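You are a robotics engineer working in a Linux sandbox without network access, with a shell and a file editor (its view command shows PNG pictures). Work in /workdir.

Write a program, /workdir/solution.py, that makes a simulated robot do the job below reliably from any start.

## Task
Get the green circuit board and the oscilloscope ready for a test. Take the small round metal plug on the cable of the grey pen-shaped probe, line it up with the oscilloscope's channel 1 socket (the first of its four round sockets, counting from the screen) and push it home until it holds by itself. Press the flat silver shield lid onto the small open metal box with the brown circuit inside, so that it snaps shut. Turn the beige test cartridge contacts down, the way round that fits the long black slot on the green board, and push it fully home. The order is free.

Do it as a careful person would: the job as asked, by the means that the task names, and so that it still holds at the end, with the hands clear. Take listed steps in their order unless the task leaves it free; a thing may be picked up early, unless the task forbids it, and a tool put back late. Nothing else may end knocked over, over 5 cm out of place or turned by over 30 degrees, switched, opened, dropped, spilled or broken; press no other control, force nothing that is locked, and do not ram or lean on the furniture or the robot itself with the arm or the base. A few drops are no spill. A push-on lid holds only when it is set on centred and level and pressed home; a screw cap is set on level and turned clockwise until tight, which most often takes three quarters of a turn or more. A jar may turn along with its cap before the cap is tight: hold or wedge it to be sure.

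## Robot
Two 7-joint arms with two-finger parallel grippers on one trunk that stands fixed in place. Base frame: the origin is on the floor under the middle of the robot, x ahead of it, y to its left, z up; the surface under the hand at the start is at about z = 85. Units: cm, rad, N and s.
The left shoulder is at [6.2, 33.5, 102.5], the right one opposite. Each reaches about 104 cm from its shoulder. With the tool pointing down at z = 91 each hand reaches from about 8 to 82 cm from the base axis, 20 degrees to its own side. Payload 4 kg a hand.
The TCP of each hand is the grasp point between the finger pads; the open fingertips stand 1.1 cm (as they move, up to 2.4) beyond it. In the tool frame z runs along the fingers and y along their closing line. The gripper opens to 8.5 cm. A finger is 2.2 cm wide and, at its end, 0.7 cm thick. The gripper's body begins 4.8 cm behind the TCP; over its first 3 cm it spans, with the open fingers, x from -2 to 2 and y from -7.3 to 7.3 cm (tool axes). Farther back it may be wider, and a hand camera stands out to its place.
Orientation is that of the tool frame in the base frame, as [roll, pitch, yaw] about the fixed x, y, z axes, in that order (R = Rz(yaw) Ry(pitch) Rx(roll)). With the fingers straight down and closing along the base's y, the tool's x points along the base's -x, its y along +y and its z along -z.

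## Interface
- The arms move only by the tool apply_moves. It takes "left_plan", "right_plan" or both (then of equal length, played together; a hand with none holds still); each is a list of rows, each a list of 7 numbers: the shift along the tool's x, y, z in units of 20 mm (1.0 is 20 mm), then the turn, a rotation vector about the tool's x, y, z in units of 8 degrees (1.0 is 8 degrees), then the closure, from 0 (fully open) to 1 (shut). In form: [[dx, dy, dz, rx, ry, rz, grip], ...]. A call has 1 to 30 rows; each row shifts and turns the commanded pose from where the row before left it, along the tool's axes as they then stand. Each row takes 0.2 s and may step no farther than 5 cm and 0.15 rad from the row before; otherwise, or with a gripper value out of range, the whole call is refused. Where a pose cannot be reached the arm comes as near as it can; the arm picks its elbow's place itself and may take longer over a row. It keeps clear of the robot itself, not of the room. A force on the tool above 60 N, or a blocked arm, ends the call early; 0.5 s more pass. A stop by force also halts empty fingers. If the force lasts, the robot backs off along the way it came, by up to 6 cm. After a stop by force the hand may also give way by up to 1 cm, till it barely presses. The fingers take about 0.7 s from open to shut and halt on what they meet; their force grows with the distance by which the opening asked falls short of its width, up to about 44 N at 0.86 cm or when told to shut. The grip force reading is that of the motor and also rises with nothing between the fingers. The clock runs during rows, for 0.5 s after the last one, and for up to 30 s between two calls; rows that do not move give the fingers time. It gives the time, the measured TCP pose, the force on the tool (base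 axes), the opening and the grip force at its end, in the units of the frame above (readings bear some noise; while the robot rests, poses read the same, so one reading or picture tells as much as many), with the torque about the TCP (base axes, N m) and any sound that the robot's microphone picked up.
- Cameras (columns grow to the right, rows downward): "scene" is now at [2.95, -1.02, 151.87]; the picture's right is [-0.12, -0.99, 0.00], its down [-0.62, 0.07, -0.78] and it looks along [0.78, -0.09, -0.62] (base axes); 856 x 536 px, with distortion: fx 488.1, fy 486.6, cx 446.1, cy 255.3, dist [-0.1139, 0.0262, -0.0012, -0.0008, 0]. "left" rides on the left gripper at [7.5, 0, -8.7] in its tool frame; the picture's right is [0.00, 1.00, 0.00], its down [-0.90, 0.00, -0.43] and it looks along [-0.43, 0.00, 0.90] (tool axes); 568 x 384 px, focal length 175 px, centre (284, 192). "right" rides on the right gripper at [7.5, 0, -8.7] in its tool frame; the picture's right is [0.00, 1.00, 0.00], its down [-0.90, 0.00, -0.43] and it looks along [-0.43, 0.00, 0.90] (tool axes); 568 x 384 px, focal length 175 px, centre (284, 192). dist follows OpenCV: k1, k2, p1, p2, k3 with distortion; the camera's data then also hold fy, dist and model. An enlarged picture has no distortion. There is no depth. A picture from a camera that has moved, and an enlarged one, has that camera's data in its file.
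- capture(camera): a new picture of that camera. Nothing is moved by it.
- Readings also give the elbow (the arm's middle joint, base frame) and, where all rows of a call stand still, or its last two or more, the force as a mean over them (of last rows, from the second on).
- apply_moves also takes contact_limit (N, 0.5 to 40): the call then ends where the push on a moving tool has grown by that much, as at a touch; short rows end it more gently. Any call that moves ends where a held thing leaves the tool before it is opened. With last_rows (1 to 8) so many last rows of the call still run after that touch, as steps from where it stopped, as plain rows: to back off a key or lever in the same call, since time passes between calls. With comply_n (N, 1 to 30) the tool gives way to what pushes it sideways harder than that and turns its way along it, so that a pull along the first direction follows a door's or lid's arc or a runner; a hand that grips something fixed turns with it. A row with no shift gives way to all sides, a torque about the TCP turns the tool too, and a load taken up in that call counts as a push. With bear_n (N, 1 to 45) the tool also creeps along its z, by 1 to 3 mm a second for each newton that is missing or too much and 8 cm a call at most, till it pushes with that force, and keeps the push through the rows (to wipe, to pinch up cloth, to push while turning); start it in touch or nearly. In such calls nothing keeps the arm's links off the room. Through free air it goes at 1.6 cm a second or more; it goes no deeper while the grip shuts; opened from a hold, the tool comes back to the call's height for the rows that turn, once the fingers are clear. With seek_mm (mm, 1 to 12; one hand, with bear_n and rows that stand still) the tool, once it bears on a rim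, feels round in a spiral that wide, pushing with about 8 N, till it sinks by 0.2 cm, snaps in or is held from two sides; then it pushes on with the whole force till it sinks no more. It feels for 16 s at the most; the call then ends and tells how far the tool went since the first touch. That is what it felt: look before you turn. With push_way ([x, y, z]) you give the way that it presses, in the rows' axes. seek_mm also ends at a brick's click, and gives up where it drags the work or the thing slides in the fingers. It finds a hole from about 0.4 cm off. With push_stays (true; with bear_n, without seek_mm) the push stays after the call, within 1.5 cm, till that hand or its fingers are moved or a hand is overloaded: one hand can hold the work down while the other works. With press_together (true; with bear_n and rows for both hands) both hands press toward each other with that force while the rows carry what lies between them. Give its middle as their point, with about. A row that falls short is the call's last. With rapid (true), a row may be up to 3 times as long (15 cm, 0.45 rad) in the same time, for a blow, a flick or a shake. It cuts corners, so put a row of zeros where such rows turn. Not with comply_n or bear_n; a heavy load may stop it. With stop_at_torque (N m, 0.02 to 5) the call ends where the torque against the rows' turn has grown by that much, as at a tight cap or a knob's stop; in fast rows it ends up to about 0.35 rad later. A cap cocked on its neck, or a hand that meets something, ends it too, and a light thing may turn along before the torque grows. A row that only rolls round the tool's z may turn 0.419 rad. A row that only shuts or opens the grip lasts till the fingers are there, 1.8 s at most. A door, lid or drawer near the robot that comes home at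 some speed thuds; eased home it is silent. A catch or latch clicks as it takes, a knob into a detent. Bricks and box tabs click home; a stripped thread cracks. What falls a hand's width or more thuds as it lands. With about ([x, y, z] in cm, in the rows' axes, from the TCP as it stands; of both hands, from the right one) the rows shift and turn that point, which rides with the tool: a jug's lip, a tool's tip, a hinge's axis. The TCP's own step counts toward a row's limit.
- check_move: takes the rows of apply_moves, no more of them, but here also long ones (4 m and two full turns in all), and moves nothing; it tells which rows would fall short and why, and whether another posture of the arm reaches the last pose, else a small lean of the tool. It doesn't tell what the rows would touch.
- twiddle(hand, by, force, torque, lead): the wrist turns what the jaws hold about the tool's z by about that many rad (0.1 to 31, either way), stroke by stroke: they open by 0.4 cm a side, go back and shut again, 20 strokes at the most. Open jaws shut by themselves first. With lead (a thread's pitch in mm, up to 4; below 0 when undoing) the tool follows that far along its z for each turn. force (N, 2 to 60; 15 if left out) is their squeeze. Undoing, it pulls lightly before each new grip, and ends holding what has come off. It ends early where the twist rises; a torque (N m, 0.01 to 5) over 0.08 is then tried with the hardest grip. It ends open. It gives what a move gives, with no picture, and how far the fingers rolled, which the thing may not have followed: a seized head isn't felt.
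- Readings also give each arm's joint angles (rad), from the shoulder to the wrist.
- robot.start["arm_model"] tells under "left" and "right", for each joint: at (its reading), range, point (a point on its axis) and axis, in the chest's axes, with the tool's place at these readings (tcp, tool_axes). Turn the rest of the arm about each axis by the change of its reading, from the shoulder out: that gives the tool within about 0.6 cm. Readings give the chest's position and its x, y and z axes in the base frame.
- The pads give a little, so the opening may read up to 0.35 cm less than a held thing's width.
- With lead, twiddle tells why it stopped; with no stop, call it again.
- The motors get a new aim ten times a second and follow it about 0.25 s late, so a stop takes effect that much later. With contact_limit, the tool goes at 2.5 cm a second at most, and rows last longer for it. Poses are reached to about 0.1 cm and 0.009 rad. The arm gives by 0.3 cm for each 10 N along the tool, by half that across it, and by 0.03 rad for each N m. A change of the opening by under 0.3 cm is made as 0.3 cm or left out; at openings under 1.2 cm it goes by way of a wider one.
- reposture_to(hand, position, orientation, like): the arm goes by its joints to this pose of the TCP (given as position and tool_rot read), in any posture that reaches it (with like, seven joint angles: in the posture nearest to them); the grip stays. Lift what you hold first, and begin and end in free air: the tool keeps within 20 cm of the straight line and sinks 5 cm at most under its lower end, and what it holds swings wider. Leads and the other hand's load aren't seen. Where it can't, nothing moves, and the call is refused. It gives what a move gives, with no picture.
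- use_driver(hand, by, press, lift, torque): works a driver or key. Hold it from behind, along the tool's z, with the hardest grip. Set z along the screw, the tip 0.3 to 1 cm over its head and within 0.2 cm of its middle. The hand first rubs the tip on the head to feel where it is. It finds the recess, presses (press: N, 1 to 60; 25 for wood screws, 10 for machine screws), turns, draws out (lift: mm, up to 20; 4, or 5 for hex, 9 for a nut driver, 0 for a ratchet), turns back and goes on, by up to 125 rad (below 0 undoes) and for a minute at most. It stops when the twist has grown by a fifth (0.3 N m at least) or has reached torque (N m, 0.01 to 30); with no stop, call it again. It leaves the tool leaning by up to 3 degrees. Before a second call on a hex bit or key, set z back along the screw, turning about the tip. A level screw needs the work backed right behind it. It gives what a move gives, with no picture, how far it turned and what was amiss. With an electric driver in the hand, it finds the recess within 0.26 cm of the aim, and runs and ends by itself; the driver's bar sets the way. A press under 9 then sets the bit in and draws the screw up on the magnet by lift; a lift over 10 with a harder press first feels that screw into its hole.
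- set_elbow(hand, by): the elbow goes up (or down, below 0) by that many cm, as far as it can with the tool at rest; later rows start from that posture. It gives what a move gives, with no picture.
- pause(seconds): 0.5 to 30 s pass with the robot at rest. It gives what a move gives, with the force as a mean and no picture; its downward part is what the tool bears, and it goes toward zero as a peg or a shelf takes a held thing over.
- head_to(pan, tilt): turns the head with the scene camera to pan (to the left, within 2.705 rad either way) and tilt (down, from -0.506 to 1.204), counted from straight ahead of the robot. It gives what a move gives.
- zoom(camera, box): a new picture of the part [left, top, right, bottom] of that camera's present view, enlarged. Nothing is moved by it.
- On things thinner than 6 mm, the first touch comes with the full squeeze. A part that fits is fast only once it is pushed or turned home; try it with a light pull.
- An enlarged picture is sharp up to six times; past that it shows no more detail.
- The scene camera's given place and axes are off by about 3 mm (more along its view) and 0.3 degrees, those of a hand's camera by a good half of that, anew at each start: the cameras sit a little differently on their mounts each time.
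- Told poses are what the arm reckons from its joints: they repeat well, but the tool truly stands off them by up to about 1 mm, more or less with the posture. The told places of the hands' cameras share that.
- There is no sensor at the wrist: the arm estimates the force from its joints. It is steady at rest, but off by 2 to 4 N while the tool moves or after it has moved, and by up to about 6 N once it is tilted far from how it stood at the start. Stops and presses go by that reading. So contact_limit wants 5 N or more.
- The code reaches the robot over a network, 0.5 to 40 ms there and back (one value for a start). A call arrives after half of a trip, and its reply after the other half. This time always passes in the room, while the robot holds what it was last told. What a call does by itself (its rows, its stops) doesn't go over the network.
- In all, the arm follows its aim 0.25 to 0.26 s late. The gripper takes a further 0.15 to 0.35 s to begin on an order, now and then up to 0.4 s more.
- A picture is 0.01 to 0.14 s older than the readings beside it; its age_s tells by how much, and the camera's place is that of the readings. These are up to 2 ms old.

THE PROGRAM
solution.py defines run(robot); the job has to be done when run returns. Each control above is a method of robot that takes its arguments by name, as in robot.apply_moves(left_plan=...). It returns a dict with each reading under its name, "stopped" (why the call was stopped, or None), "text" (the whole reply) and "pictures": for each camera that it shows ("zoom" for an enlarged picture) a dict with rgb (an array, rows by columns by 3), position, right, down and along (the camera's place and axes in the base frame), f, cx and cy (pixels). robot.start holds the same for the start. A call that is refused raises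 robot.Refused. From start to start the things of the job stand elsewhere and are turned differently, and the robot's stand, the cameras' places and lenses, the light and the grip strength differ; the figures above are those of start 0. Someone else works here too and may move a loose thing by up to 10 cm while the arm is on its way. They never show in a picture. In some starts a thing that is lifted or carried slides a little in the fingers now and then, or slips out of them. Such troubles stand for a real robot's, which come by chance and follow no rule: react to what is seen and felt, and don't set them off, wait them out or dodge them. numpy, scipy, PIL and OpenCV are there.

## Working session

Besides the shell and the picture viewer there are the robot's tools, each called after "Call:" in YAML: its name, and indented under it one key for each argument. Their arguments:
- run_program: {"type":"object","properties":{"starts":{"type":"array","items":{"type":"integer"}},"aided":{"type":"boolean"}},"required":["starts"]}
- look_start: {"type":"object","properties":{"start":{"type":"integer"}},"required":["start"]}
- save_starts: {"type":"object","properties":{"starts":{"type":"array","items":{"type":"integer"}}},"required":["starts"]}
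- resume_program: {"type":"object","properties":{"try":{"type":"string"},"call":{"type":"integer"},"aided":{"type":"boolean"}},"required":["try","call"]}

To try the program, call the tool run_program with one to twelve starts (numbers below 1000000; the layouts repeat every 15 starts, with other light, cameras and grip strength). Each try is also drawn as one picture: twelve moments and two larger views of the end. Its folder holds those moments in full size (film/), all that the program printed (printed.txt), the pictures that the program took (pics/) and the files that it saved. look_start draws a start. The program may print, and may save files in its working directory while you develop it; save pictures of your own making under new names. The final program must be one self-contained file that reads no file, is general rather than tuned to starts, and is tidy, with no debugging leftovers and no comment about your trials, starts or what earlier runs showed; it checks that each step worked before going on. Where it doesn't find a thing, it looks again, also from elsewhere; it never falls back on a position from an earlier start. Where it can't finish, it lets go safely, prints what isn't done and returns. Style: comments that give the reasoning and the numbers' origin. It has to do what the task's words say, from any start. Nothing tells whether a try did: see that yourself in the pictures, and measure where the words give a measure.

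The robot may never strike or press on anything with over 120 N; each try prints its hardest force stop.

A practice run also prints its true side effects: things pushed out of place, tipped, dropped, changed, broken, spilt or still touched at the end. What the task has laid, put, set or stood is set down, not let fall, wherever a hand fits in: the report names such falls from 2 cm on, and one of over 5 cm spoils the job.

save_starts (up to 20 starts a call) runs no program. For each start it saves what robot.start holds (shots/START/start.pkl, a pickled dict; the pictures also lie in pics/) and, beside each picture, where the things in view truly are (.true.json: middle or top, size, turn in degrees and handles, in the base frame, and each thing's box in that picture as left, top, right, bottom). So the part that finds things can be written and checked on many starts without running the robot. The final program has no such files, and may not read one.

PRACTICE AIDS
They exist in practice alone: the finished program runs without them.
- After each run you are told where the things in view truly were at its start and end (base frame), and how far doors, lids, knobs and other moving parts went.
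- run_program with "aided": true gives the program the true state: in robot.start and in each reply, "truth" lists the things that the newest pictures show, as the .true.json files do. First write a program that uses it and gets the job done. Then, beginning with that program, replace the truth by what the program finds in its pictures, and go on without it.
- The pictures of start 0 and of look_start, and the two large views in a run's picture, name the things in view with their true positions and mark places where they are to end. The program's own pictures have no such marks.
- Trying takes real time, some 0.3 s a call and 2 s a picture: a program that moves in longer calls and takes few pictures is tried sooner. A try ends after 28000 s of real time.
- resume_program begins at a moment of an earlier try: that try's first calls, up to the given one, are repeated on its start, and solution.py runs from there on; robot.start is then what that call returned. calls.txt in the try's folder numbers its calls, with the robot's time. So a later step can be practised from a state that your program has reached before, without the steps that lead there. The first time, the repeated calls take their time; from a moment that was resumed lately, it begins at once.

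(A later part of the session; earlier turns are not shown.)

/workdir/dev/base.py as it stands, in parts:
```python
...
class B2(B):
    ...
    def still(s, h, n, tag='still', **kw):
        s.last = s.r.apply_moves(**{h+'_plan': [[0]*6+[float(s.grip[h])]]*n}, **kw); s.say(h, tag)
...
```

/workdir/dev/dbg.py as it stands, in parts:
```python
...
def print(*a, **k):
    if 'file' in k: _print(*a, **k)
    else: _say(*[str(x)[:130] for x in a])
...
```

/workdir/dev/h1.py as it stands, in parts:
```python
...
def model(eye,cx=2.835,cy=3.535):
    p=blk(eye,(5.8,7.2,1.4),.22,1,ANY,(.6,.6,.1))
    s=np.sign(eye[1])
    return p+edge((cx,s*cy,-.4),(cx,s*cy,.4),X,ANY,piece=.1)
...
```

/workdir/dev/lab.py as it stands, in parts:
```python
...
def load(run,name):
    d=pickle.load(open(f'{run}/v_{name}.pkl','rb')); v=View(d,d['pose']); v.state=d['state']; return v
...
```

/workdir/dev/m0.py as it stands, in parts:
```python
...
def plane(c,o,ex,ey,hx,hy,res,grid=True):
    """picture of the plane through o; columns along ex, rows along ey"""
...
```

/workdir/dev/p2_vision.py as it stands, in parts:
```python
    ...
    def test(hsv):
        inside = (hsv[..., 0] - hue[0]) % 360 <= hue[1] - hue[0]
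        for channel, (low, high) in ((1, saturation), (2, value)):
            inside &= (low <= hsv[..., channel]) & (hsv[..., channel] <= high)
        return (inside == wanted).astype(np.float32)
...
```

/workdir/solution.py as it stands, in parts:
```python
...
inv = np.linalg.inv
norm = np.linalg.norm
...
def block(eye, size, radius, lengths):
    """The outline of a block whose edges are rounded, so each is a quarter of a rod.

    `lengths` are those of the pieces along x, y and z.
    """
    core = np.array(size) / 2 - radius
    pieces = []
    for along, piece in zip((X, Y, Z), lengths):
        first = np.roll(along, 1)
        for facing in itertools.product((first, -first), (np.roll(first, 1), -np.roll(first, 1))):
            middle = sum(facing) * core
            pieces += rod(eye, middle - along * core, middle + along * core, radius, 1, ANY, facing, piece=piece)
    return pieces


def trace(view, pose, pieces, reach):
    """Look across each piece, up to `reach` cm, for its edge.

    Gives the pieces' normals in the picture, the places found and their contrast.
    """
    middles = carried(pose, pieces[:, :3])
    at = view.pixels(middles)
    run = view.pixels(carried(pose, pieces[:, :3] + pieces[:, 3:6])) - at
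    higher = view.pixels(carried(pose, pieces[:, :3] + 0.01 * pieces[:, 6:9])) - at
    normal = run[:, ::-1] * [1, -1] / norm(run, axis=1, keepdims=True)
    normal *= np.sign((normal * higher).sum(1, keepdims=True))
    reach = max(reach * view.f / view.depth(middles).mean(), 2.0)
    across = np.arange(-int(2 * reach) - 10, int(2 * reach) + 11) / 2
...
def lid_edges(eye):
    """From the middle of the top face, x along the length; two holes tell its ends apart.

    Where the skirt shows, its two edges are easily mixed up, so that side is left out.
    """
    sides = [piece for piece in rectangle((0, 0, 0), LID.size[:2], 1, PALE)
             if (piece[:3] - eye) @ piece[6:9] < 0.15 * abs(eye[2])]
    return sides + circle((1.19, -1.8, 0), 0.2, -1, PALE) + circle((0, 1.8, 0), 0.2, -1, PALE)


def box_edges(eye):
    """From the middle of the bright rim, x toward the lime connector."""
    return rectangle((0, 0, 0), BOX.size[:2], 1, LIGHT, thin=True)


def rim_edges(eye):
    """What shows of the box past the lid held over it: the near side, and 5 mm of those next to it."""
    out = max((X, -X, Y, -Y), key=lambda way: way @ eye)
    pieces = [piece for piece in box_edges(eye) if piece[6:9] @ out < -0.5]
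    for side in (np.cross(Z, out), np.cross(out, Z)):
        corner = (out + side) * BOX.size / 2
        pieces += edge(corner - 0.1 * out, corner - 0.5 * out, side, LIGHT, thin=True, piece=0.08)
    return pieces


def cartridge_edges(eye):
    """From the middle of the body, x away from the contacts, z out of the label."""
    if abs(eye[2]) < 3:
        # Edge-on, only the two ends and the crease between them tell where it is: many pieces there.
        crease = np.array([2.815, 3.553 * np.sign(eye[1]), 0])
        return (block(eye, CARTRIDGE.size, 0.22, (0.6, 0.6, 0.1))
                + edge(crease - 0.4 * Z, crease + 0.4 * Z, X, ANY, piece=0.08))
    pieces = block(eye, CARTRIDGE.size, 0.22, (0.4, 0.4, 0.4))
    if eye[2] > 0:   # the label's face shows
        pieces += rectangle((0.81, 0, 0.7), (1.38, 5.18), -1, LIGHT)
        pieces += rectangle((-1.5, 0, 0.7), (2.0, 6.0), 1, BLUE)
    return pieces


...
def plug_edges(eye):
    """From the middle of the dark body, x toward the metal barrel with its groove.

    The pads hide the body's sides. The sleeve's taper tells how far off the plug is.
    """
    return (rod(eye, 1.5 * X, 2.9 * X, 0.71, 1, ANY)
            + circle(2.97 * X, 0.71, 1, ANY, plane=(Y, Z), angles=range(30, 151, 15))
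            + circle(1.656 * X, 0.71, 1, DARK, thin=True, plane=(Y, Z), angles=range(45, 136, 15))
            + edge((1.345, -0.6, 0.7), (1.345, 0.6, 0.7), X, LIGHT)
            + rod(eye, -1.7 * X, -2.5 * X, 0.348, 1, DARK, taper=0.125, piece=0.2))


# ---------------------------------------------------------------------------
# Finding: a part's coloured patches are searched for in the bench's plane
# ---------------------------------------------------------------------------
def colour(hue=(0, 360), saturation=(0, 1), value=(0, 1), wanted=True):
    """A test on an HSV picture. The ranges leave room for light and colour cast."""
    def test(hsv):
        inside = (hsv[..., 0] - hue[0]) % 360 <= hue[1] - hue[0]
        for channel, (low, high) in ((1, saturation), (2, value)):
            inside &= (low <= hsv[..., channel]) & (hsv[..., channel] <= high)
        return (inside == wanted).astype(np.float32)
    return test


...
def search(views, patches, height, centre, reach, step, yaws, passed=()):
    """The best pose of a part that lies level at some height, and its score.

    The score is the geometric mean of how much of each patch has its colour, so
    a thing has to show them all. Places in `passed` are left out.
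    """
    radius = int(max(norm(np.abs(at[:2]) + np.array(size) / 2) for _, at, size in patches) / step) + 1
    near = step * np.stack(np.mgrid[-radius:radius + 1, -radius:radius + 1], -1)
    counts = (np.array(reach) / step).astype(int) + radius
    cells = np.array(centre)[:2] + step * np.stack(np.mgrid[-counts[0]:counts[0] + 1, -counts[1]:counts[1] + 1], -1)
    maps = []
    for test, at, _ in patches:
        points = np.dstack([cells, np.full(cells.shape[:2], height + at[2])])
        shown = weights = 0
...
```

```bash
cd /workdir; for f in p1_core p2_vision p3_job; do cp dev/$f.py dev/${f}_v7.py; done
cat > dev/p0_head.py <<'EOF'
"""Get the circuit board and the oscilloscope ready for a test.

1. The left hand presses the shield lid onto its box.
2. The left hand takes the cartridge and passes it to the right one, which pushes
   it into the board's slot, contacts down.
3. The right hand pushes the probe's plug into socket 1, while the left one holds
   the oscilloscope down.

The head's pictures tell by its colours roughly where a part lies. A hand's camera
then measures it by its edges. The same camera measures the part in the fingers, so
its errors cancel when the two are lined up.

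A step is done when its catch is heard to snap and the part is seen to stay after
the fingers have left it. Otherwise the step is tried again from what is then seen.
"""

EOF
cat > dev/p1_core.py <<'EOF'
import contextlib
import itertools
import re

import cv2
import numpy as np
from numpy.linalg import inv, norm
from scipy.ndimage import gaussian_filter1d, map_coordinates
from scipy.optimize import least_squares
from scipy.spatial.transform import Rotation

# ---------------------------------------------------------------------------
# Geometry. A pose is a 4 x 4 matrix; lengths are in cm, angles in degrees.
# ---------------------------------------------------------------------------

X, Y, Z = np.eye(3)


def shift(*by):
    """The pose that only shifts, by a vector or by its three numbers."""
    pose = np.eye(4)
    pose[:3, 3] = np.hstack(by)
    return pose


def turn(vector):
    """The pose that only turns, by a rotation vector."""
    pose = np.eye(4)
    pose[:3, :3] = cv2.Rodrigues(np.radians(np.asarray(vector, float)))[0]
    return pose


def axes(x, z):
    """The pose that has these x and z axes."""
    pose = np.eye(4)
    pose[:3, :3] = np.c_[x, np.cross(z, x), z]
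    return pose


def place(pose):
    return pose[:3, 3].copy()


def carried(pose, points):
    """Where points lie that are given in the pose's own frame."""
    return np.asarray(points, float) @ pose[:3, :3].T + pose[:3, 3]


def turn_between(a, b):
    """The rotation vector from pose a to pose b, in the axes of a."""
    return np.degrees(Rotation.from_matrix(a[:3, :3].T @ b[:3, :3]).as_rotvec())


def heading(vector):
    return np.degrees(np.arctan2(vector[1], vector[0]))


def wrapped(angle):
    return (angle + 180) % 360 - 180


def tilt(pose):
    """How far its z axis is off the vertical, whichever way up."""
    return np.degrees(np.arccos(min(abs(pose[2, 2]), 1)))


def face_up(pose):
    return pose if pose[2, 2] > 0 else pose @ turn(180 * X)


def levelled(pose):
    """The same pose without its tilt, and the same way up."""
    return shift(place(pose)) @ turn(heading(pose[:, 0]) * Z) @ inv(face_up(pose)) @ pose


def over(pose, x, y):
    """The same pose over another place of the bench."""
    return shift(x - pose[0, 3], y - pose[1, 3], 0) @ pose


def tool(yaw=0.0, lean=0.0):
    """Fingers down, the camera on the side `yaw`; then the fingers swing toward that side."""
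    return turn(yaw * Z) @ axes(X, -Z) @ turn(lean * Y)


# ---------------------------------------------------------------------------
# Pictures
# ---------------------------------------------------------------------------

class View:
    """An undistorted picture with the pose of its camera (right, down, along)."""

    def __init__(self, picture, pose=None):
        if pose is None:
            pose = shift(picture["position"])
            pose[:3, :3] = np.c_[picture["right"], picture["down"], picture["along"]]
        self.pose = pose
        self.rgb = np.asarray(picture["rgb"], np.float32)
        # A fourth layer is high on bare metal, and low on mat, wood and board alike.
        self.layers = np.dstack([self.rgb, self.rgb.min(2) - 0.5 * self.rgb.max(2)])
        smooth = cv2.GaussianBlur(self.rgb, (0, 0), 0.7)   # against the grain
        self.hsv = cv2.cvtColor(smooth / 255, cv2.COLOR_RGB2HSV).clip(0, (360, 1, 1))
        self.f = picture["f"]
        self.centre = np.array([picture["cx"], picture["cy"]], float)

    def depth(self, points):
        return (points - self.pose[:3, 3]) @ self.pose[:3, 2]

    def pixels(self, points):
        """Array indices (column, row); the camera counts from the pixels' corners."""
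        local = (points - self.pose[:3, 3]) @ self.pose[:3, :3]
        return self.centre - 0.5 + self.f * local[..., :2] / np.maximum(local[..., 2:], 0.1)

    def inset(self, pixels):
        """How many pixels inside the picture's border they lie; 0 outside it."""
        return np.minimum(pixels, np.array(self.rgb.shape[1::-1]) - 1 - pixels).min(-1).clip(0)


# ---------------------------------------------------------------------------
# The robot. Its figures are those of its description and of its arm model.
# ---------------------------------------------------------------------------

TABLE = 85.0                          # the bench top
OPEN = 8.53                           # what the open gripper reads
PAD_GIVE = 0.35                       # by how much the opening may differ from a held thing's width
ROW_SHIFT, ROW_TURN = 2.0, 8.0        # the units of a row
ROWS_A_CALL = 30
MOST_ZOOM = 6
HAND_PICTURE = np.array([568, 384])
HAND_FOCAL = 175.0
HAND_CAMERA = shift(7.5, 0, -8.7) @ turn(-25.51 * Y) @ axes(Y, Z)   # in the tool's frame
WRIST = 30.95                         # from the TCP back to the wrist's joint
ARM = 73.4                            # from the shoulder to that joint, stretched


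class Trouble(Exception):
    """A step did not go as it should."""


def fingertips(opening):
    """How far the tips stand beyond the TCP: on 5.7 cm links they swing from 1.15 (open) to 2.45."""
    return 1.15 + 5.26 * (np.sqrt(1 - (0.659 - (OPEN - opening) / 11.43) ** 2) - 0.752)


class Hand:
    """One arm. Rows count from the commanded pose, which `aim` keeps track of."""

    def __init__(self, rig, name, side):
        self.rig, self.name, self.side = rig, name, side
        self.shoulder = np.array([6.2, 33.5 * side, 102.5])
        self.camera = HAND_CAMERA
        self.aim = self.pose
        self.closure = 0.0
        self.load = None       # the part that it holds,
        self.grip = None       # that part's pose in the tool's frame,
        self.slipped = False   # and whether the robot has felt it leave

    def reading(self, what):
        return self.rig.readings[f"{self.name}_{what}"]

    @property
    def pose(self):
        pose = shift(self.reading("position"))
        pose[:3, :3] = Rotation.from_euler("xyz", self.reading("tool_rot")).as_matrix()
        return pose

    @property
    def force(self):
        return np.array(self.reading("wrist_force"))

    @property
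    def width(self):
        """How wide the load is between the pads."""
        return self.load.size[abs(self.grip[1, :3]).argmax()]

    @property
    def holds(self):
        """Whether the load is still between the pads, as far as the hand can feel."""
        return not self.slipped and abs(self.reading("opening") - self.width) <= PAD_GIVE

    def swing_and_yaw(self, pose):
        """Split an orientation into a swing from straight down and a yaw; also give the wrist's twist.

        The last joint is mid-range when the camera faces away from the shoulder
        and ends short of half a turn either way, so the twist counts from there.
        """
        axis = np.cross(-Z, pose[:3, 2])
        swing = axis / max(norm(axis), 1e-9) * np.degrees(np.arctan2(norm(axis), -pose[2, 2]))
        outward = heading(place(pose) - self.shoulder)
        twist = wrapped(heading((turn(-swing) @ pose)[:3, 0]) - outward)
        return swing, outward + twist, twist

    def stretch(self, pose):
        return norm(carried(pose, -WRIST * Z) - self.shoulder)

    def strain(self, pose):
        """0 with the arm bent to 50 cm and the wrist mid-range, 1 just short of the end of either."""
        return max(abs(self.stretch(pose) - 50) / (ARM - 0.5 - 50), abs(self.swing_and_yaw(pose)[2]) / 175)

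    def first_in_reach(self, choices, pose_for=np.asarray):
        """The first choice whose pose leaves the arm 7 % of its room, else the least strained."""
        return min(choices, key=lambda choice: max(self.strain(pose_for(choice)), 0.93))

    def rows_between(self, first, last, step):
        """Rows of up to `step` cm along a straight line, which never wind the wrist past its end."""
        start, end = (np.hstack([*self.swing_and_yaw(pose)[:2], place(pose)]) for pose in (first, last))

        def path(count):
            mixes = np.linspace(start, end, count + 1)
            return [shift(mix[4:]) @ turn(mix[:3]) @ tool(mix[3]) for mix in mixes]

        coarse = path(10)
        angle = 10 * max(norm(turn_between(a, b)) for a, b in zip(coarse, coarse[1:]))
        # A row may turn 8.6 degrees, or 24 if it only rolls.
        most = 22 if np.delete(abs(end - start), 3).max() < 1e-9 else 7.5
        poses = path(int(max(norm(end[4:] - start[4:]) / step, angle / most)) + 1)
        return [[*place(inv(a) @ b) / ROW_SHIFT, *turn_between(a, b) / ROW_TURN, self.closure]
                for a, b in zip(poses, poses[1:])]

    def rest(self, count=1):
        """Rows that stand still."""
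        return [[0, 0, 0, 0, 0, 0, self.closure]] * count

    def play(self, rows, **options):
        """Run the rows; tell why they were stopped, or None."""
        for first in range(0, len(rows), ROWS_A_CALL):
            plan = {f"{self.name}_plan": np.round(rows[first:first + ROWS_A_CALL], 6).tolist()}
            stopped = self.rig.call("apply_moves", **plan, **options)["stopped"]
            if stopped:
                self.aim = self.pose
                self.slipped |= "left the tool" in stopped
                return stopped
        return None

    def push_to(self, goal, step=0.2, via=(), **options):
        """Command a pose that the tool may not get to, as when it presses."""
        poses = [self.aim, *via, goal]
        rows = [row for first, last in zip(poses, poses[1:]) for row in self.rows_between(first, last, step)]
        self.aim = goal
        return self.play(rows + self.rest(), **options)

    def move(self, goal, step=4.0, **options):
        """Move through free air.

        What is left between the aim and the tool is partly the joints' friction
        (about 1 mm) and partly an error in the tracked aim, so the aim takes over
        most of it, and all of a gap that friction cannot explain.
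        """
        stopped = self.push_to(goal, step, **options)
        gap, twist = place(inv(self.aim) @ self.pose), turn_between(self.aim, self.pose)
        share = 0.6 if norm(gap) < 0.25 else 1.0
        self.aim = self.aim @ shift(share * gap) @ turn(share * twist)
        return stopped

    def open_to(self, opening):
        self.closure = float(np.clip(1 - opening / OPEN, 0, 1))
        self.play(self.rest())

    def look(self, points, margin):
        """An enlarged picture that holds some points, with `margin` cm round them."""
        pose = self.pose @ self.camera
        local = carried(inv(pose), points)
        scale = HAND_FOCAL / np.maximum(local[:, 2:], 1)
        low, high = ((local[:, :2] - margin) * scale).min(0), ((local[:, :2] + margin) * scale).max(0)
        half = HAND_PICTURE / 2 * np.clip(max((high - low) / HAND_PICTURE), 1 / MOST_ZOOM, 1)
        centre = np.clip((HAND_PICTURE + low + high) / 2, half, HAND_PICTURE - half)
        return View(self.rig.zoom(self.name, centre, half), pose)

    def look_at(self, outline, pose, margin):
        """An enlarged picture of the edges that show on a part."""
        pieces = np.array(outline(place(inv(pose) @ self.pose @ self.camera)), float)
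        return self.look(carried(pose, pieces[:, :3]), margin)


class Rig:
    """The robot with its latest readings."""

    def __init__(self, robot):
        self.robot = robot
        self.readings = robot.start
        self.snapped = False   # a catch snaps as it takes, and pops as it lets go
        head = robot.start["pictures"]["scene"]
        self.head_place = np.array(head["position"])
        self.head_centre = np.array([head["cx"], head["cy"]])
        self.head_half = np.array(head["rgb"].shape[1::-1]) / 2
        self.head_focal = head["f"]
        self.left, self.right = Hand(self, "left", 1), Hand(self, "right", -1)

    def ask(self, control, **arguments):
        try:
            return getattr(self.robot, control)(**arguments)
        except self.robot.Refused as refusal:
            raise Trouble(f"a call was refused: {refusal}") from refusal

    def call(self, control, **arguments):
        """A control that moves something: keep its readings, and listen for the catches."""
        self.readings = self.ask(control, **arguments)
        for sounds in re.findall(r"heard:(.*)", self.readings["text"]):
            for sound in re.findall(r"snap|click|pop", sounds):
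                self.snapped = sound != "pop"
        return self.readings

    def zoom(self, camera, centre, half):
        box = [int(round(value)) for value in (*(centre - half), *(centre + half))]
        return self.ask("zoom", camera=camera, box=box)["pictures"]["zoom"]

    def look(self, pan, dip, span):
        """Turn the head; an enlarged picture that is `span` degrees high."""
        self.call("head_to", pan=float(np.radians(pan)), tilt=float(np.radians(dip)))
        half = self.head_half * self.head_focal * np.tan(np.radians(span / 2)) / self.head_half[1]
        return View(self.zoom("scene", self.head_centre, half))
EOF
grep -n "rig.look\|\.look(" dev/p3_job.py dev/dbg.py dev/inj*.py; cat dev/inj.py; python3 -c "
import numpy as np; print(np.degrees(np.arctan(23/100))*2)"
```

```text
dev/p3_job.py:190:        self.tiles = [self.rig.look(self.rig.head_place + 100 * way[:3, 0], 46) for way in ways]
dev/p3_job.py:231:            seen = locate([hand.look([place(guess)], 13)], part, place(guess), (11, 11), part in self.fallen)

# ---- dev: staged drops
import os
_N = int(os.getcwd().split('start')[-1]) if 'start' in os.getcwd() else -1
_PLAN = {0: ('lid', .5, .4, 8), 1: ('lid', 0, 3.7, 10), 2: ('lid', 4.7, .5, 5), 3: ('lid', 3.4, -2.8, 25), 5: ('lid', -.5, -3.4, -20),
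         4: ('none',), 6: ('cartL', .5), 7: ('cartL', 1), 8: ('cartR', .45), 9: ('cartR', 1), 10: ('plug', 1), 11: ('plug', 2), 12: ('plug', 3), 13: ('cartR', .3), 14: ('cartR', .8)}
_I = _PLAN[_N % 15]; _S['done'] = False
def _drop(hand):
    _S['done'] = True; _say('STAGED DROP', _I, place(hand.pose))
    hand.open_to(hand.width + 1); hand.play(hand.rest(3)); hand.slipped = True
    raise Trouble('staged drop')
@_wrap(Job, 'line_up')
def _(old, self, hand, target, way):
    if _I[0] == 'lid' and hand.load is LID and not _S['done']:
        self.go(hand, shift(0, 0, 1.8) @ target @ shift(_I[1], _I[2], 0) @ turn(_I[3] * Z) @ inv(hand.grip)); _drop(hand)
    old(self, hand, target, way)
@_wrap(Job, 'go')
def _(old, self, hand, goal, *a, **k):
    far = norm((place(goal) - place(hand.aim))[:2]) > 12
    kind = {(CARTRIDGE, 'left'): 'cartL', (CARTRIDGE, 'right'): 'cartR', (PLUG, 'right'): 'plug'}.get((hand.load, hand.name))
    if far and not _S['done'] and kind == _I[0]:
        if kind == 'plug':
            _S['leg'] = _S.get('leg', 0) + 1
            if _S['leg'] == _I[1]: old(self, hand, goal, *a, **k); _drop(hand)
        else:
            rows = hand.rows_between(hand.aim, goal, 3.0); hand.play(rows[:int(len(rows) * _I[1] + .5)]); hand.aim = hand.pose; _drop(hand)
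    old(self, hand, goal, *a, **k)
_whole = _run
def _run(robot):
    if _I[0] == 'none': return _whole(robot)
    job = Job(robot); job.attempt(job.get_ready)
    _say('result', job.complete({'lid': job.shut_lid, 'cartL': job.seat_cartridge, 'cartR': job.seat_cartridge, 'plug': job.connect_plug}[_I[0]]))
    job.attempt(job.get_clear)
25.90552902675104
```

```bash
cd /workdir; cat > dev/p2_vision.py <<'EOF'


# ---------------------------------------------------------------------------
# Measuring: a part's edges are fitted to a picture
# ---------------------------------------------------------------------------
# An edge is a list of short pieces. A piece holds its middle (columns 0-2), half
# its run (3-5), the side on which its mix of the picture's layers is higher (6-8),
# that mix (9-12), and whether it is a thin line instead of a step (13).

RED, BLUE, PALE = np.eye(4)[[0, 2, 3]]
LIGHT, GREEN = np.array([1, 1, 1, 0]) / 3, np.array([-1, 1, 0, 0])
DARK, WARM = -LIGHT, RED - BLUE
ANY = np.zeros(4)   # whatever contrast there is, for edges with a changing background


def edge(start, end, higher, mix, thin=False, piece=0.4):
    """A straight edge, in pieces about `piece` cm long."""
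    start, end = np.array(start, float), np.array(end, float)
    count = max(1, round(norm(end - start) / piece))
    half = (end - start) / count / 2
    return [[*(start + (2 * i + 1) * half), *half, *higher, *mix, thin] for i in range(count)]


def rectangle(centre, size, sign, mix, thin=False):
    """A level rectangle without the last 2 mm to its corners; sign 1 where the inside is higher."""
    pieces = []
    for out, along in ((X, Y), (-X, Y), (Y, X), (-Y, X)):
        middle = np.array(centre) + out * np.r_[size, 0] / 2
        run = along * (np.r_[size, 0] / 2 - 0.2)
        pieces += edge(middle - run, middle + run, -sign * out, mix, thin)
    return pieces


def circle(centre, radius, sign, mix, thin=False, plane=(X, Y), angles=range(0, 360, 45)):
    """Short tangents to a circle; sign 1 where the inside is higher."""
    pieces = []
    for angle in np.radians(angles):
        out = np.cos(angle) * plane[0] + np.sin(angle) * plane[1]
        along = np.cos(angle) * plane[1] - np.sin(angle) * plane[0]
        pieces.append([*(centre + radius * out), *(0.15 * radius * along), *(-sign * out), *mix, thin])
    return pieces


def rod(eye, start, end, radius, mix, facing=(), taper=0.0, piece=0.4):
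    """The two outlines of a round rod as seen from `eye`, or those that face every way of `facing`."""
    along = (end - start) / norm(end - start)
    toward = np.cross(np.cross(along, eye - start), along)
    cosine = min(radius / norm(toward), 1)
    toward /= norm(toward)
    pieces = []
    for side in (1, -1):
        out = cosine * toward + side * np.sqrt(1 - cosine ** 2) * np.cross(along, toward)
        if all(out @ way > 0 for way in facing):
            pieces += edge(start + radius * out, end + (radius - taper) * out, -out, mix, piece=piece)
    return pieces


def block(eye, size, radius, lengths):
    """The outline of a block whose edges are rounded, so each is a quarter of a rod.

    `lengths` are those of the pieces along x, y and z.
    """
    core = np.array(size) / 2 - radius
    pieces = []
    for along, piece in zip((X, Y, Z), lengths):
        first, second = np.roll(along, 1), np.roll(along, 2)
        for facing in itertools.product((first, -first), (second, -second)):
            middle = sum(facing) * core
            pieces += rod(eye, middle - along * core, middle + along * core, radius, ANY, facing, piece=piece)
    return pieces


def trace(view, pose, pieces, reach):
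    """Look across each piece, up to `reach` cm, for its edge.

    Gives which pieces have found one, and for those its normal and its place in the picture.
    """
    middles = carried(pose, pieces[:, :3])
    at = view.pixels(middles)
    run = view.pixels(carried(pose, pieces[:, :3] + pieces[:, 3:6])) - at
    higher = view.pixels(carried(pose, pieces[:, :3] + 0.01 * pieces[:, 6:9])) - at
    normal = run[:, ::-1] * [1, -1] / norm(run, axis=1, keepdims=True)
    normal *= np.sign((normal * higher).sum(1, keepdims=True))

    # The layers every half pixel across each piece, as a mean along it, with 5 pixels to spare for the filters.
    reach = max(reach * view.f / view.depth(middles).mean(), 2.0)
    across = np.arange(-int(2 * reach) - 10, int(2 * reach) + 11) / 2
    grid = (at[:, None, None] + across[:, None, None] * normal[:, None, None]
            + np.linspace(-1, 1, 9)[:, None] * run[:, None, None])
    layers = np.stack([map_coordinates(view.layers[..., i], grid.T[::-1], order=1, mode="nearest").T.mean(2)
                       for i in range(4)], -1)

    # A step shows as a slope, a thin line as a crest.
    slope = 2 * gaussian_filter1d(layers, 2.0, axis=1, order=1)
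    crest = -5 * gaussian_filter1d(layers, 2.5, axis=1, order=2)
    mix = pieces[:, None, 9:13]
    answer = (np.where(pieces[:, 13, None, None] > 0, crest, slope) * mix).sum(2)
    answer = np.where(mix.any(2), answer, norm(slope[..., :3], axis=2) / 1.7)

    # The strongest peak, nearer ones preferred; a parabola through it tells its place between the samples.
    peaks = (answer >= np.roll(answer, 1, 1)) & (answer > np.roll(answer, -1, 1)) & (abs(across) <= reach)
    best = np.where(peaks, answer * (1 - 0.6 * (across / reach) ** 2), -1).argmax(1).clip(1, len(across) - 2)
    rows = np.arange(len(pieces))
    before, top, after = (answer[rows, best + i] for i in (-1, 0, 1))
    offset = across[best] + 0.25 * (before - after) / np.minimum(before - 2 * top + after, -1e-6)
    found = peaks[rows, best] & (top > 1.5) & (view.inset(at) > 5)   # 1.5 grey levels a pixel tops the grain
    return found, normal[found], (at + offset[:, None] * normal)[found]


def fit(view, outline, guess, slack, reach=0.3, frame=None):
    """The pose that lays a part's edges on the picture's, and the share of them that match to 0.3 mm.

    `outline` gives the edges that show from a place in the part's own frame.
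    `slack` tells how far the guess may be off along and about each of its own
    axes, or those of `frame`. In five rounds the search narrows from `reach` to 0.4 mm.
    """
    frame = guess if frame is None else frame
    local = inv(frame) @ guess

    def moved(change):
        return frame @ shift(change[:3]) @ turn(change[3:]) @ local

    def misses(change, middles, normal, seen):
        points = carried(moved(change), middles)
        return ((view.pixels(points) - seen) * normal).sum(1) * view.depth(points) / view.f

    def costs(change, window, traced):
        # Wrong edges count ever less the farther off they are.
        errors = misses(change, *traced) / (window / 2.5)
        return np.r_[errors / np.sqrt(1 + errors ** 2), 0.3 * change / slack]

    change = np.zeros(6)
    for window in np.geomspace(reach, 0.04, 5):
        pieces = np.array(outline(carried(inv(moved(change)), place(view.pose))), float)
        found, normal, seen = trace(view, moved(change), pieces, window)
        traced = pieces[found, :3], normal, seen
        change = least_squares(costs, change, args=(window, traced), x_scale=[1, 1, 1, 20, 20, 20], method="lm").x
    return moved(change), np.sum(abs(misses(change, *traced)) < 0.03) / len(pieces)


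# The parts' edges as seen from `eye`. All sizes were measured from close pictures of the parts.

def finger_edges(eye):
    """The open pads against the wooden bench, in the tool's frame."""
    pieces = []
    for side in (Y, -Y):
        face = side * OPEN / 2
        pieces += edge(face + (-1.11, 0, -2.4), face + (-1.11, 0, 0.4), -X, RED)
        pieces += edge(face + (-0.6, 0, 1.14), face + (0.6, 0, 1.14), Z, RED, piece=0.2)
        for corner, out, mix in (((1.0, 0, 0.92), Z, WARM), ((-1.11, 0, -2.59), -Z, RED)):
            pieces += edge(face + corner + 0.05 * side, face + corner + 0.45 * side, out, mix, piece=0.1)
    return pieces


def lid_edges(eye):
    """From the middle of the top face, x along the length; two holes tell its ends apart.

    Where the skirt shows, its two edges are easily mixed up, so that side is left out.
    """
    sides = [piece for piece in rectangle((0, 0, 0), LID.size[:2], 1, PALE)
             if (piece[:3] - eye) @ piece[6:9] < 0.15 * abs(eye[2])]
    return sides + circle((1.19, -1.8, 0), 0.2, -1, PALE) + circle((0, 1.8, 0), 0.2, -1, PALE)


def box_edges(eye):
    """From the middle of the bright rim, x toward the lime connector."""
    return rectangle((0, 0, 0), BOX.size[:2], 1, LIGHT, thin=True)


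def rim_edges(eye):
    """What shows of the box past the lid held over it: the near side, and 5 mm of those next to it."""
    out = max((X, -X, Y, -Y), key=lambda way: way @ eye)
    pieces = [piece for piece in box_edges(eye) if piece[6:9] @ out < -0.5]
    for side in (np.cross(Z, out), np.cross(out, Z)):
        corner = (out + side) * BOX.size / 2
        pieces += edge(corner - 0.1 * out, corner - 0.5 * out, side, LIGHT, thin=True, piece=0.08)
    return pieces


def cartridge_edges(eye):
    """From the middle of the body, x away from the contacts, z out of the label."""
    if abs(eye[2]) < 3:
        # Edge-on, only the two ends and the crease between them tell where it is: many pieces there.
        crease = np.array([2.815, 3.553 * np.sign(eye[1]), 0])
        return (block(eye, CARTRIDGE.size, 0.22, (0.6, 0.6, 0.1))
                + edge(crease - 0.4 * Z, crease + 0.4 * Z, X, ANY, piece=0.08))
    pieces = block(eye, CARTRIDGE.size, 0.22, (0.4, 0.4, 0.4))
    if eye[2] > 0:   # the dark window and the white label show
        pieces += rectangle((0.81, 0, 0.7), (1.38, 5.18), -1, LIGHT)
        pieces += rectangle((-1.5, 0, 0.7), (2.0, 6.0), 1, BLUE)
    return pieces


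def slot_edges(eye):
    """From the middle of the mouth, y along it, x away from the board's gold edge.

    A chip's dot and end, a hole and two wires beside it tell how far off it is.
    """
    pieces = (circle((-2.165, 1.327, -1.06), 0.157, 1, LIGHT) + circle((1.817, 0, -1.47), 0.296, -1, LIGHT)
              + edge((-2.4, -2.515, -1.06), (-1.5, -2.51, -1.06), -Y, GREEN, piece=0.3)
              + edge((3.11, -0.3, -1.35), (3.1, 0.6, -1.35), X, LIGHT, thin=True, piece=0.3)
              + edge((3.555, 0.05, -1.35), (3.53, 0.95, -1.35), X, LIGHT, thin=True, piece=0.3))
    for side in (X, -X):
        pieces += edge(0.44 * side - 2.2 * Y, 0.44 * side + 2.2 * Y, side, GREEN)
    for end in (Y, -Y):   # the ears with their brass eyelets, unless the housing hides them
        if 2.2 - eye @ end < 0.4 * eye[2]:
            rim = 2.99 * end - (1.53 if eye @ end > 3 else 0.65) * Z
            pieces += circle(2.678 * end - 0.65 * Z, 0.166, 1, RED, thin=True)
            pieces += edge(rim - 0.3 * X, rim + 0.3 * X, end, GREEN, piece=0.2)
    return pieces


def socket_edges(eye):
    """From the mouth of socket 1, x into the panel: the insulators, tubes and rings of all four."""
    pieces = []
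    for mouth in np.arange(4)[:, None] * (0, -3.4, 0.046):
        pieces += circle(mouth, 0.23, 1, LIGHT, plane=(Y, Z))
        pieces += rod(eye, mouth + 0.1 * X, mouth + 0.9 * X, 0.483, ANY)
        pieces += circle(mouth + 1.55 * X, 0.854, 1, ANY, plane=(Y, Z), angles=range(0, 181, 20))
    return pieces


def plug_edges(eye):
    """From the middle of the dark body, x toward the metal barrel with its groove.

    The pads hide the body's sides. The taper of the cable's sleeve tells how far off the plug is.
    """
    return (rod(eye, 1.5 * X, 2.9 * X, 0.71, ANY)
            + circle(2.97 * X, 0.71, 1, ANY, plane=(Y, Z), angles=range(30, 151, 15))
            + circle(1.656 * X, 0.71, 1, DARK, thin=True, plane=(Y, Z), angles=range(45, 136, 15))
            + edge((1.345, -0.6, 0.7), (1.345, 0.6, 0.7), X, LIGHT)
            + rod(eye, -1.7 * X, -2.5 * X, 0.348, DARK, taper=0.125, piece=0.2))


# ---------------------------------------------------------------------------
# Finding: a part's coloured patches are searched for in the bench's plane
# ---------------------------------------------------------------------------
# A patch is a level rectangle in the part's frame: a colour test, its middle, its size.

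def colour(hue=(0, 360), saturation=(0, 1), value=(0, 1), wanted=True):
    """A test on an HSV picture."""
    def test(hsv):
        inside = (hsv[..., 0] - hue[0]) % 360 <= hue[1] - hue[0]
        for channel, (low, high) in ((1, saturation), (2, value)):
            inside &= (low <= hsv[..., channel]) & (hsv[..., channel] <= high)
        return (inside == wanted).astype(np.float32)
    return test


def border(size, test):
    """Four patches just outside a rectangle."""
    x, y = np.array(size) / 2 + 0.3
    return ([(test, (side * x, 0, 0), (0.5, size[1])) for side in (1, -1)]
            + [(test, (0, side * y, 0), (size[0], 0.5)) for side in (1, -1)])


def colour_map(views, test, cells, height, step):
    """How much of each cell of a level grid passes a colour test, blended from all pictures."""
    points = np.dstack([cells, np.full(cells.shape[:2], height)])
    shown = weights = 0
    for view in views:
        pixels = view.pixels(points).astype(np.float32)
        blur = 0.4 * step * view.f / (view.pose[2, 3] - height + 5)   # to about a cell
        mask = cv2.GaussianBlur(test(view.hsv), (0, 0), blur)
        weight = view.inset(pixels) ** 2   # pictures darken toward their borders
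        shown = shown + weight * cv2.remap(mask, pixels, None, cv2.INTER_LINEAR)
        weights = weights + weight
    return (shown / np.maximum(weights, 1)).astype(np.float32)


def search(views, patches, height, centre, reach, step, yaws, passed=()):
    """The best pose of a part that lies level at some height, and its score.

    The score is the geometric mean of how much of each patch has its colour, so
    a thing has to show them all. Places within 3 cm of those `passed` are left out.
    """
    radius = int(max(norm(np.abs(at[:2]) + np.array(size) / 2) for _, at, size in patches) / step) + 1
    near = step * np.stack(np.mgrid[-radius:radius + 1, -radius:radius + 1], -1)
    counts = (np.array(reach) / step).astype(int) + radius
    cells = np.array(centre)[:2] + step * np.stack(np.mgrid[-counts[0]:counts[0] + 1, -counts[1]:counts[1] + 1], -1)
    maps = [colour_map(views, test, cells, height + at[2], step) for test, at, _ in patches]
    cells = cells[radius:-radius, radius:-radius]
    allowed = np.all([norm(cells - spot[:2], axis=2) > 3 for spot in passed], axis=0)
    found = []
    for yaw in yaws:
        local = near @ turn(yaw * Z)[:2, :2]
        score = 0
        for shown, (_, at, size) in zip(maps, patches):
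            patch = np.clip((np.array(size) / 2 - abs(local - at[:2])) / step + 0.5, 0, 1).prod(2)
            share = cv2.matchTemplate(shown, (patch / patch.sum()).astype(np.float32), cv2.TM_CCORR)
            score = score + np.log(np.maximum(share, 0.01)) / len(maps)
        score = np.exp(score) * allowed
        cell = np.unravel_index(score.argmax(), score.shape)
        found.append((shift(cells[cell], height) @ turn(yaw * Z), score[cell]))
    return max(found, key=lambda one: one[1])


def locate(views, part, centre, reach, fallen, passed=()):
    """Search in steps of 3 mm at every heading, then finely; None if nothing looks like the part.

    One that has fallen may lie on its face or on other things, which are up to
    2.2 cm high, and may look foreshortened, so it need not score as high.
    """
    faces = [(0, part.patches)] + ([(180, part.back)] if fallen and part.back else [])
    heights = part.height + np.array([0, 1.1, 2.2] if fallen else [0])
    found = []
    for (roll, patches), height in itertools.product(faces, heights):
        pose, _ = search(views, patches, height, centre, reach, 0.3, range(0, 360, 10), passed)
        yaws = heading(pose[:, 0]) + np.arange(-10, 11, 2)
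        pose, score = search(views, patches, height, place(pose), (0.8, 0.8), 0.1, yaws)
        found.append((pose @ turn(roll * X), score))
    pose, score = max(found, key=lambda one: one[1])
    return pose if score >= part.least - (0.12 if fallen else 0) else None


class Part:
    def __init__(self, name, edges, height, least, patches, size=None, back=None):
        self.name, self.edges, self.patches = name, edges, patches
        self.height = height   # of its frame when it rests on the bench, or on the 2 mm mat there
        self.least = least     # a score between what it gets and what other things on the bench get
        self.size = size       # along the axes of its frame
        self.back = back       # its patches when it lies on its face


# The colours are those of the parts in pictures, with room for the light and the cameras' colour cast.
GREY = colour(saturation=(0, 0.27), value=(0.3, 1))
STEEL = colour(saturation=(0, 0.27), value=(0.2, 1))
NICKEL = colour(saturation=(0, 0.42), value=(0.2, 1))
SLATE = colour(saturation=(0, 0.25), value=(0, 0.45))
BLACK = colour(value=(0, 0.22))
COLOURED = colour(saturation=(0.27, 1))
WOOD_OR_MAT = colour((15, 215), (0.3, 1))
BROWN, NOT_BROWN = (colour((10, 45), (0.6, 1), (0, 0.6), wanted) for wanted in (True, False))
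LACQUER, NOT_LACQUER = (colour((130, 180), (0.25, 1), (0.25, 1), wanted) for wanted in (True, False))
BEIGE = colour((28, 60), (0.2, 0.47), (0.3, 1))
GOLD = colour((35, 65), (0.25, 0.7), (0.3, 1))
SCARLET = colour((-15, 12), (0.35, 1), (0.15, 1))
LIME = colour((60, 110), (0.35, 1), (0.15, 1))
CONTACTS = (colour((35, 170), (0.25, 1)), (-3.7, 0, 0.1), (1.1, 3.3))   # gold on green

LID = Part("lid", lid_edges, height=85.6, least=0.8, size=(7.36, 5.62, 0.4), patches=[
    *[(STEEL, (x, y, 0), (3.5, 2.65)) for x in (-1.8, 1.8) for y in (-1.38, 1.38)],
    *border((7.5, 5.7), COLOURED)])

BOX = Part("box", box_edges, height=87.39, least=0.62, size=(7.11, 5.37, 2.2), patches=[
    (BROWN, (0, 0, 0), (7.0, 5.2)),              # the circuit
    (LIME, (2.57, 0.45, -0.5), (0.45, 3.0)),     # its connector
    (SCARLET, (-0.52, 1.78, -0.7), (0.7, 0.7)),  # its coil
    *border((7.2, 5.4), NOT_BROWN)])

CARTRIDGE = Part("cartridge", cartridge_edges, height=85.9, least=0.7, size=(5.8, 7.2, 1.4), patches=[
    (BEIGE, (2.2, 0, 0.7), (1.3, 7.0)),
    (BLACK, (0.8, 0, 0.7), (1.4, 5.2)),          # the window
    (GREY, (-1.5, 0, 0.7), (2.0, 6.0)),          # the label
    CONTACTS],
    back=[*[(BEIGE, (x, y, 0.7), (2.7, 3.4)) for x in (-1.4, 1.4) for y in (-1.75, 1.75)], CONTACTS])

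SLOT = Part("slot", slot_edges, height=87.17, least=0.68, patches=[
    (NOT_LACQUER, (0, 0, -0.3), (0.9, 5.8)),
    (colour(value=(0, 0.5)), (0, 0, 0), (0.9, 4.4)),
    (SLATE, (-2.1, 0, -1.05), (1.5, 5.0)),       # the chip beside it
    (GOLD, (-5.25, 0, -1.5), (1.1, 7.2)),        # the board's edge
    (LACQUER, (-3.8, 0, -1.5), (1.6, 5.0)),
    (LACQUER, (2.6, 0.5, -1.5), (2.0, 4.0))])

SOCKET = Part("socket", socket_edges, height=88.25, least=0.33, patches=[
    (colour((12, 35), (0.35, 1), (0.2, 1)), (1.4, 0, 0.6), (0.5, 1.2)),   # the rings of sockets 1, 3 and 4
    (SCARLET, (1.4, -6.8, 0.7), (0.5, 1.2)),
    (colour((70, 130), (0.2, 1)), (1.4, -10.2, 0.7), (0.5, 1.2)),
    (colour(value=(0, 0.33)), (1.2, 4, 4.5), (1.0, 6.0)),                 # the screen, next to socket 1
    (GREY, (1.2, -5, 2.2), (0.8, 10.0))])                                 # the panel

PLUG = Part("plug", plug_edges, height=85.73, least=0.82, size=(2.7, 1.48, 1.48), patches=[
    (SLATE, (0, 0, 0.6), (2.7, 1.4)),
    (NICKEL, (2.2, 0, 0.5), (1.4, 1.3)),
    (colour(value=(0, 0.3)), (-2.0, 0, 0), (1.2, 0.5)),                   # the cable's sleeve
    (WOOD_OR_MAT, (3.6, 0, 0.5), (0.7, 1.4)),                             # free bench ahead and beside
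    *[(WOOD_OR_MAT, (1.5, side * 1.2, 0.6), (3.0, 0.4)) for side in (1, -1)],
    *[(WOOD_OR_MAT, (-3.8, side * 0.55, -0.3), (1.6, 0.4)) for side in (1, -1)]])
EOF
# equivalence check of old and new vision code on saved pictures
cat > /tmp/eq.py <<'EOF'
import pickle, glob, numpy as np, re
def load(*fs):
    g = {}
    exec(''.join(open('/workdir/dev/' + f).read() for f in fs), g); return g
A = load('p1_core_v7.py', 'p2_vision_v7.py'); B = load('p1_core.py', 'p2_vision.py')
worst = 0
for f in sorted(glob.glob('/workdir/runs/030_start97/v_*.pkl')):
    d = pickle.load(open(f, 'rb')); tag = f.split('/')[-1][5:-4].split('_')
    out = []
    for g in (A, B):
        v = g['View'](d, d['pose'])
        if tag[0] == 'wide':
            p = g['locate']([v], g[tag[1].upper()], d['centre'], (11, 11), tag[1] in ('cartridge',)); q = 0
        else:
            edges = g['finger_edges'] if tag[0] == 'fingers' else g['rim_edges'] if tag[0] == 'rim' else g[tag[1].upper()].edges
            p, q = g['fit'](v, edges, d['fits'][0][0], (1, 1, .3, .2, .2, 10))
        out.append(np.r_[p.ravel(), q])
    print(tag, '%.1e' % abs(out[0] - out[1]).max(), end='; ')
EOF
python3 /tmp/eq.py
```

```text
['fingers', 'left'] 0.0e+00; ['fingers', 'right'] 0.0e+00; ['wide', 'box'] 0.0e+00; ['at', 'box'] 0.0e+00; ['wide', 'lid'] 0.0e+00; ['at', 'lid'] 0.0e+00; ['at', 'lid'] 0.0e+00; ['rim', 'box'] 0.0e+00; ['held', 'lid', 'left'] 0.0e+00; ['done', 'lid'] 0.0e+00; ['wide', 'cartridge'] 0.0e+00; ['at', 'cartridge'] 0.0e+00; ['at', 'cartridge'] 0.0e+00; ['held', 'cartridge', 'left'] 0.0e+00; ['held', 'cartridge', 'left'] 0.0e+00; ['held', 'cartridge', 'left'] 0.0e+00; ['wide', 'slot'] 0.0e+00; ['at', 'slot'] 0.0e+00; ['held', 'cartridge', 'right'] 0.0e+00; ['done', 'cartridge'] 0.0e+00; ['wide', 'plug']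 0.0e+00; ['at', 'plug'] 0.0e+00; ['at', 'plug'] 0.0e+00; ['held', 'plug', 'right'] 0.0e+00; ['wide', 'socket'] 0.0e+00; ['at', 'socket'] 0.0e+00; ['at', 'socket'] 0.0e+00; ['held', 'plug', 'right'] 0.0e+00; ['held', 'plug', 'right'] 0.0e+00; ['wide', 'socket'] 0.0e+00; ['at', 'socket'] 0.0e+00; ['at', 'socket'] 0.0e+00; ['held', 'plug', 'right'] 0.0e+00; ['held', 'plug', 'right'] 0.0e+00; ['done', 'plug'] 0.0e+00; 
```

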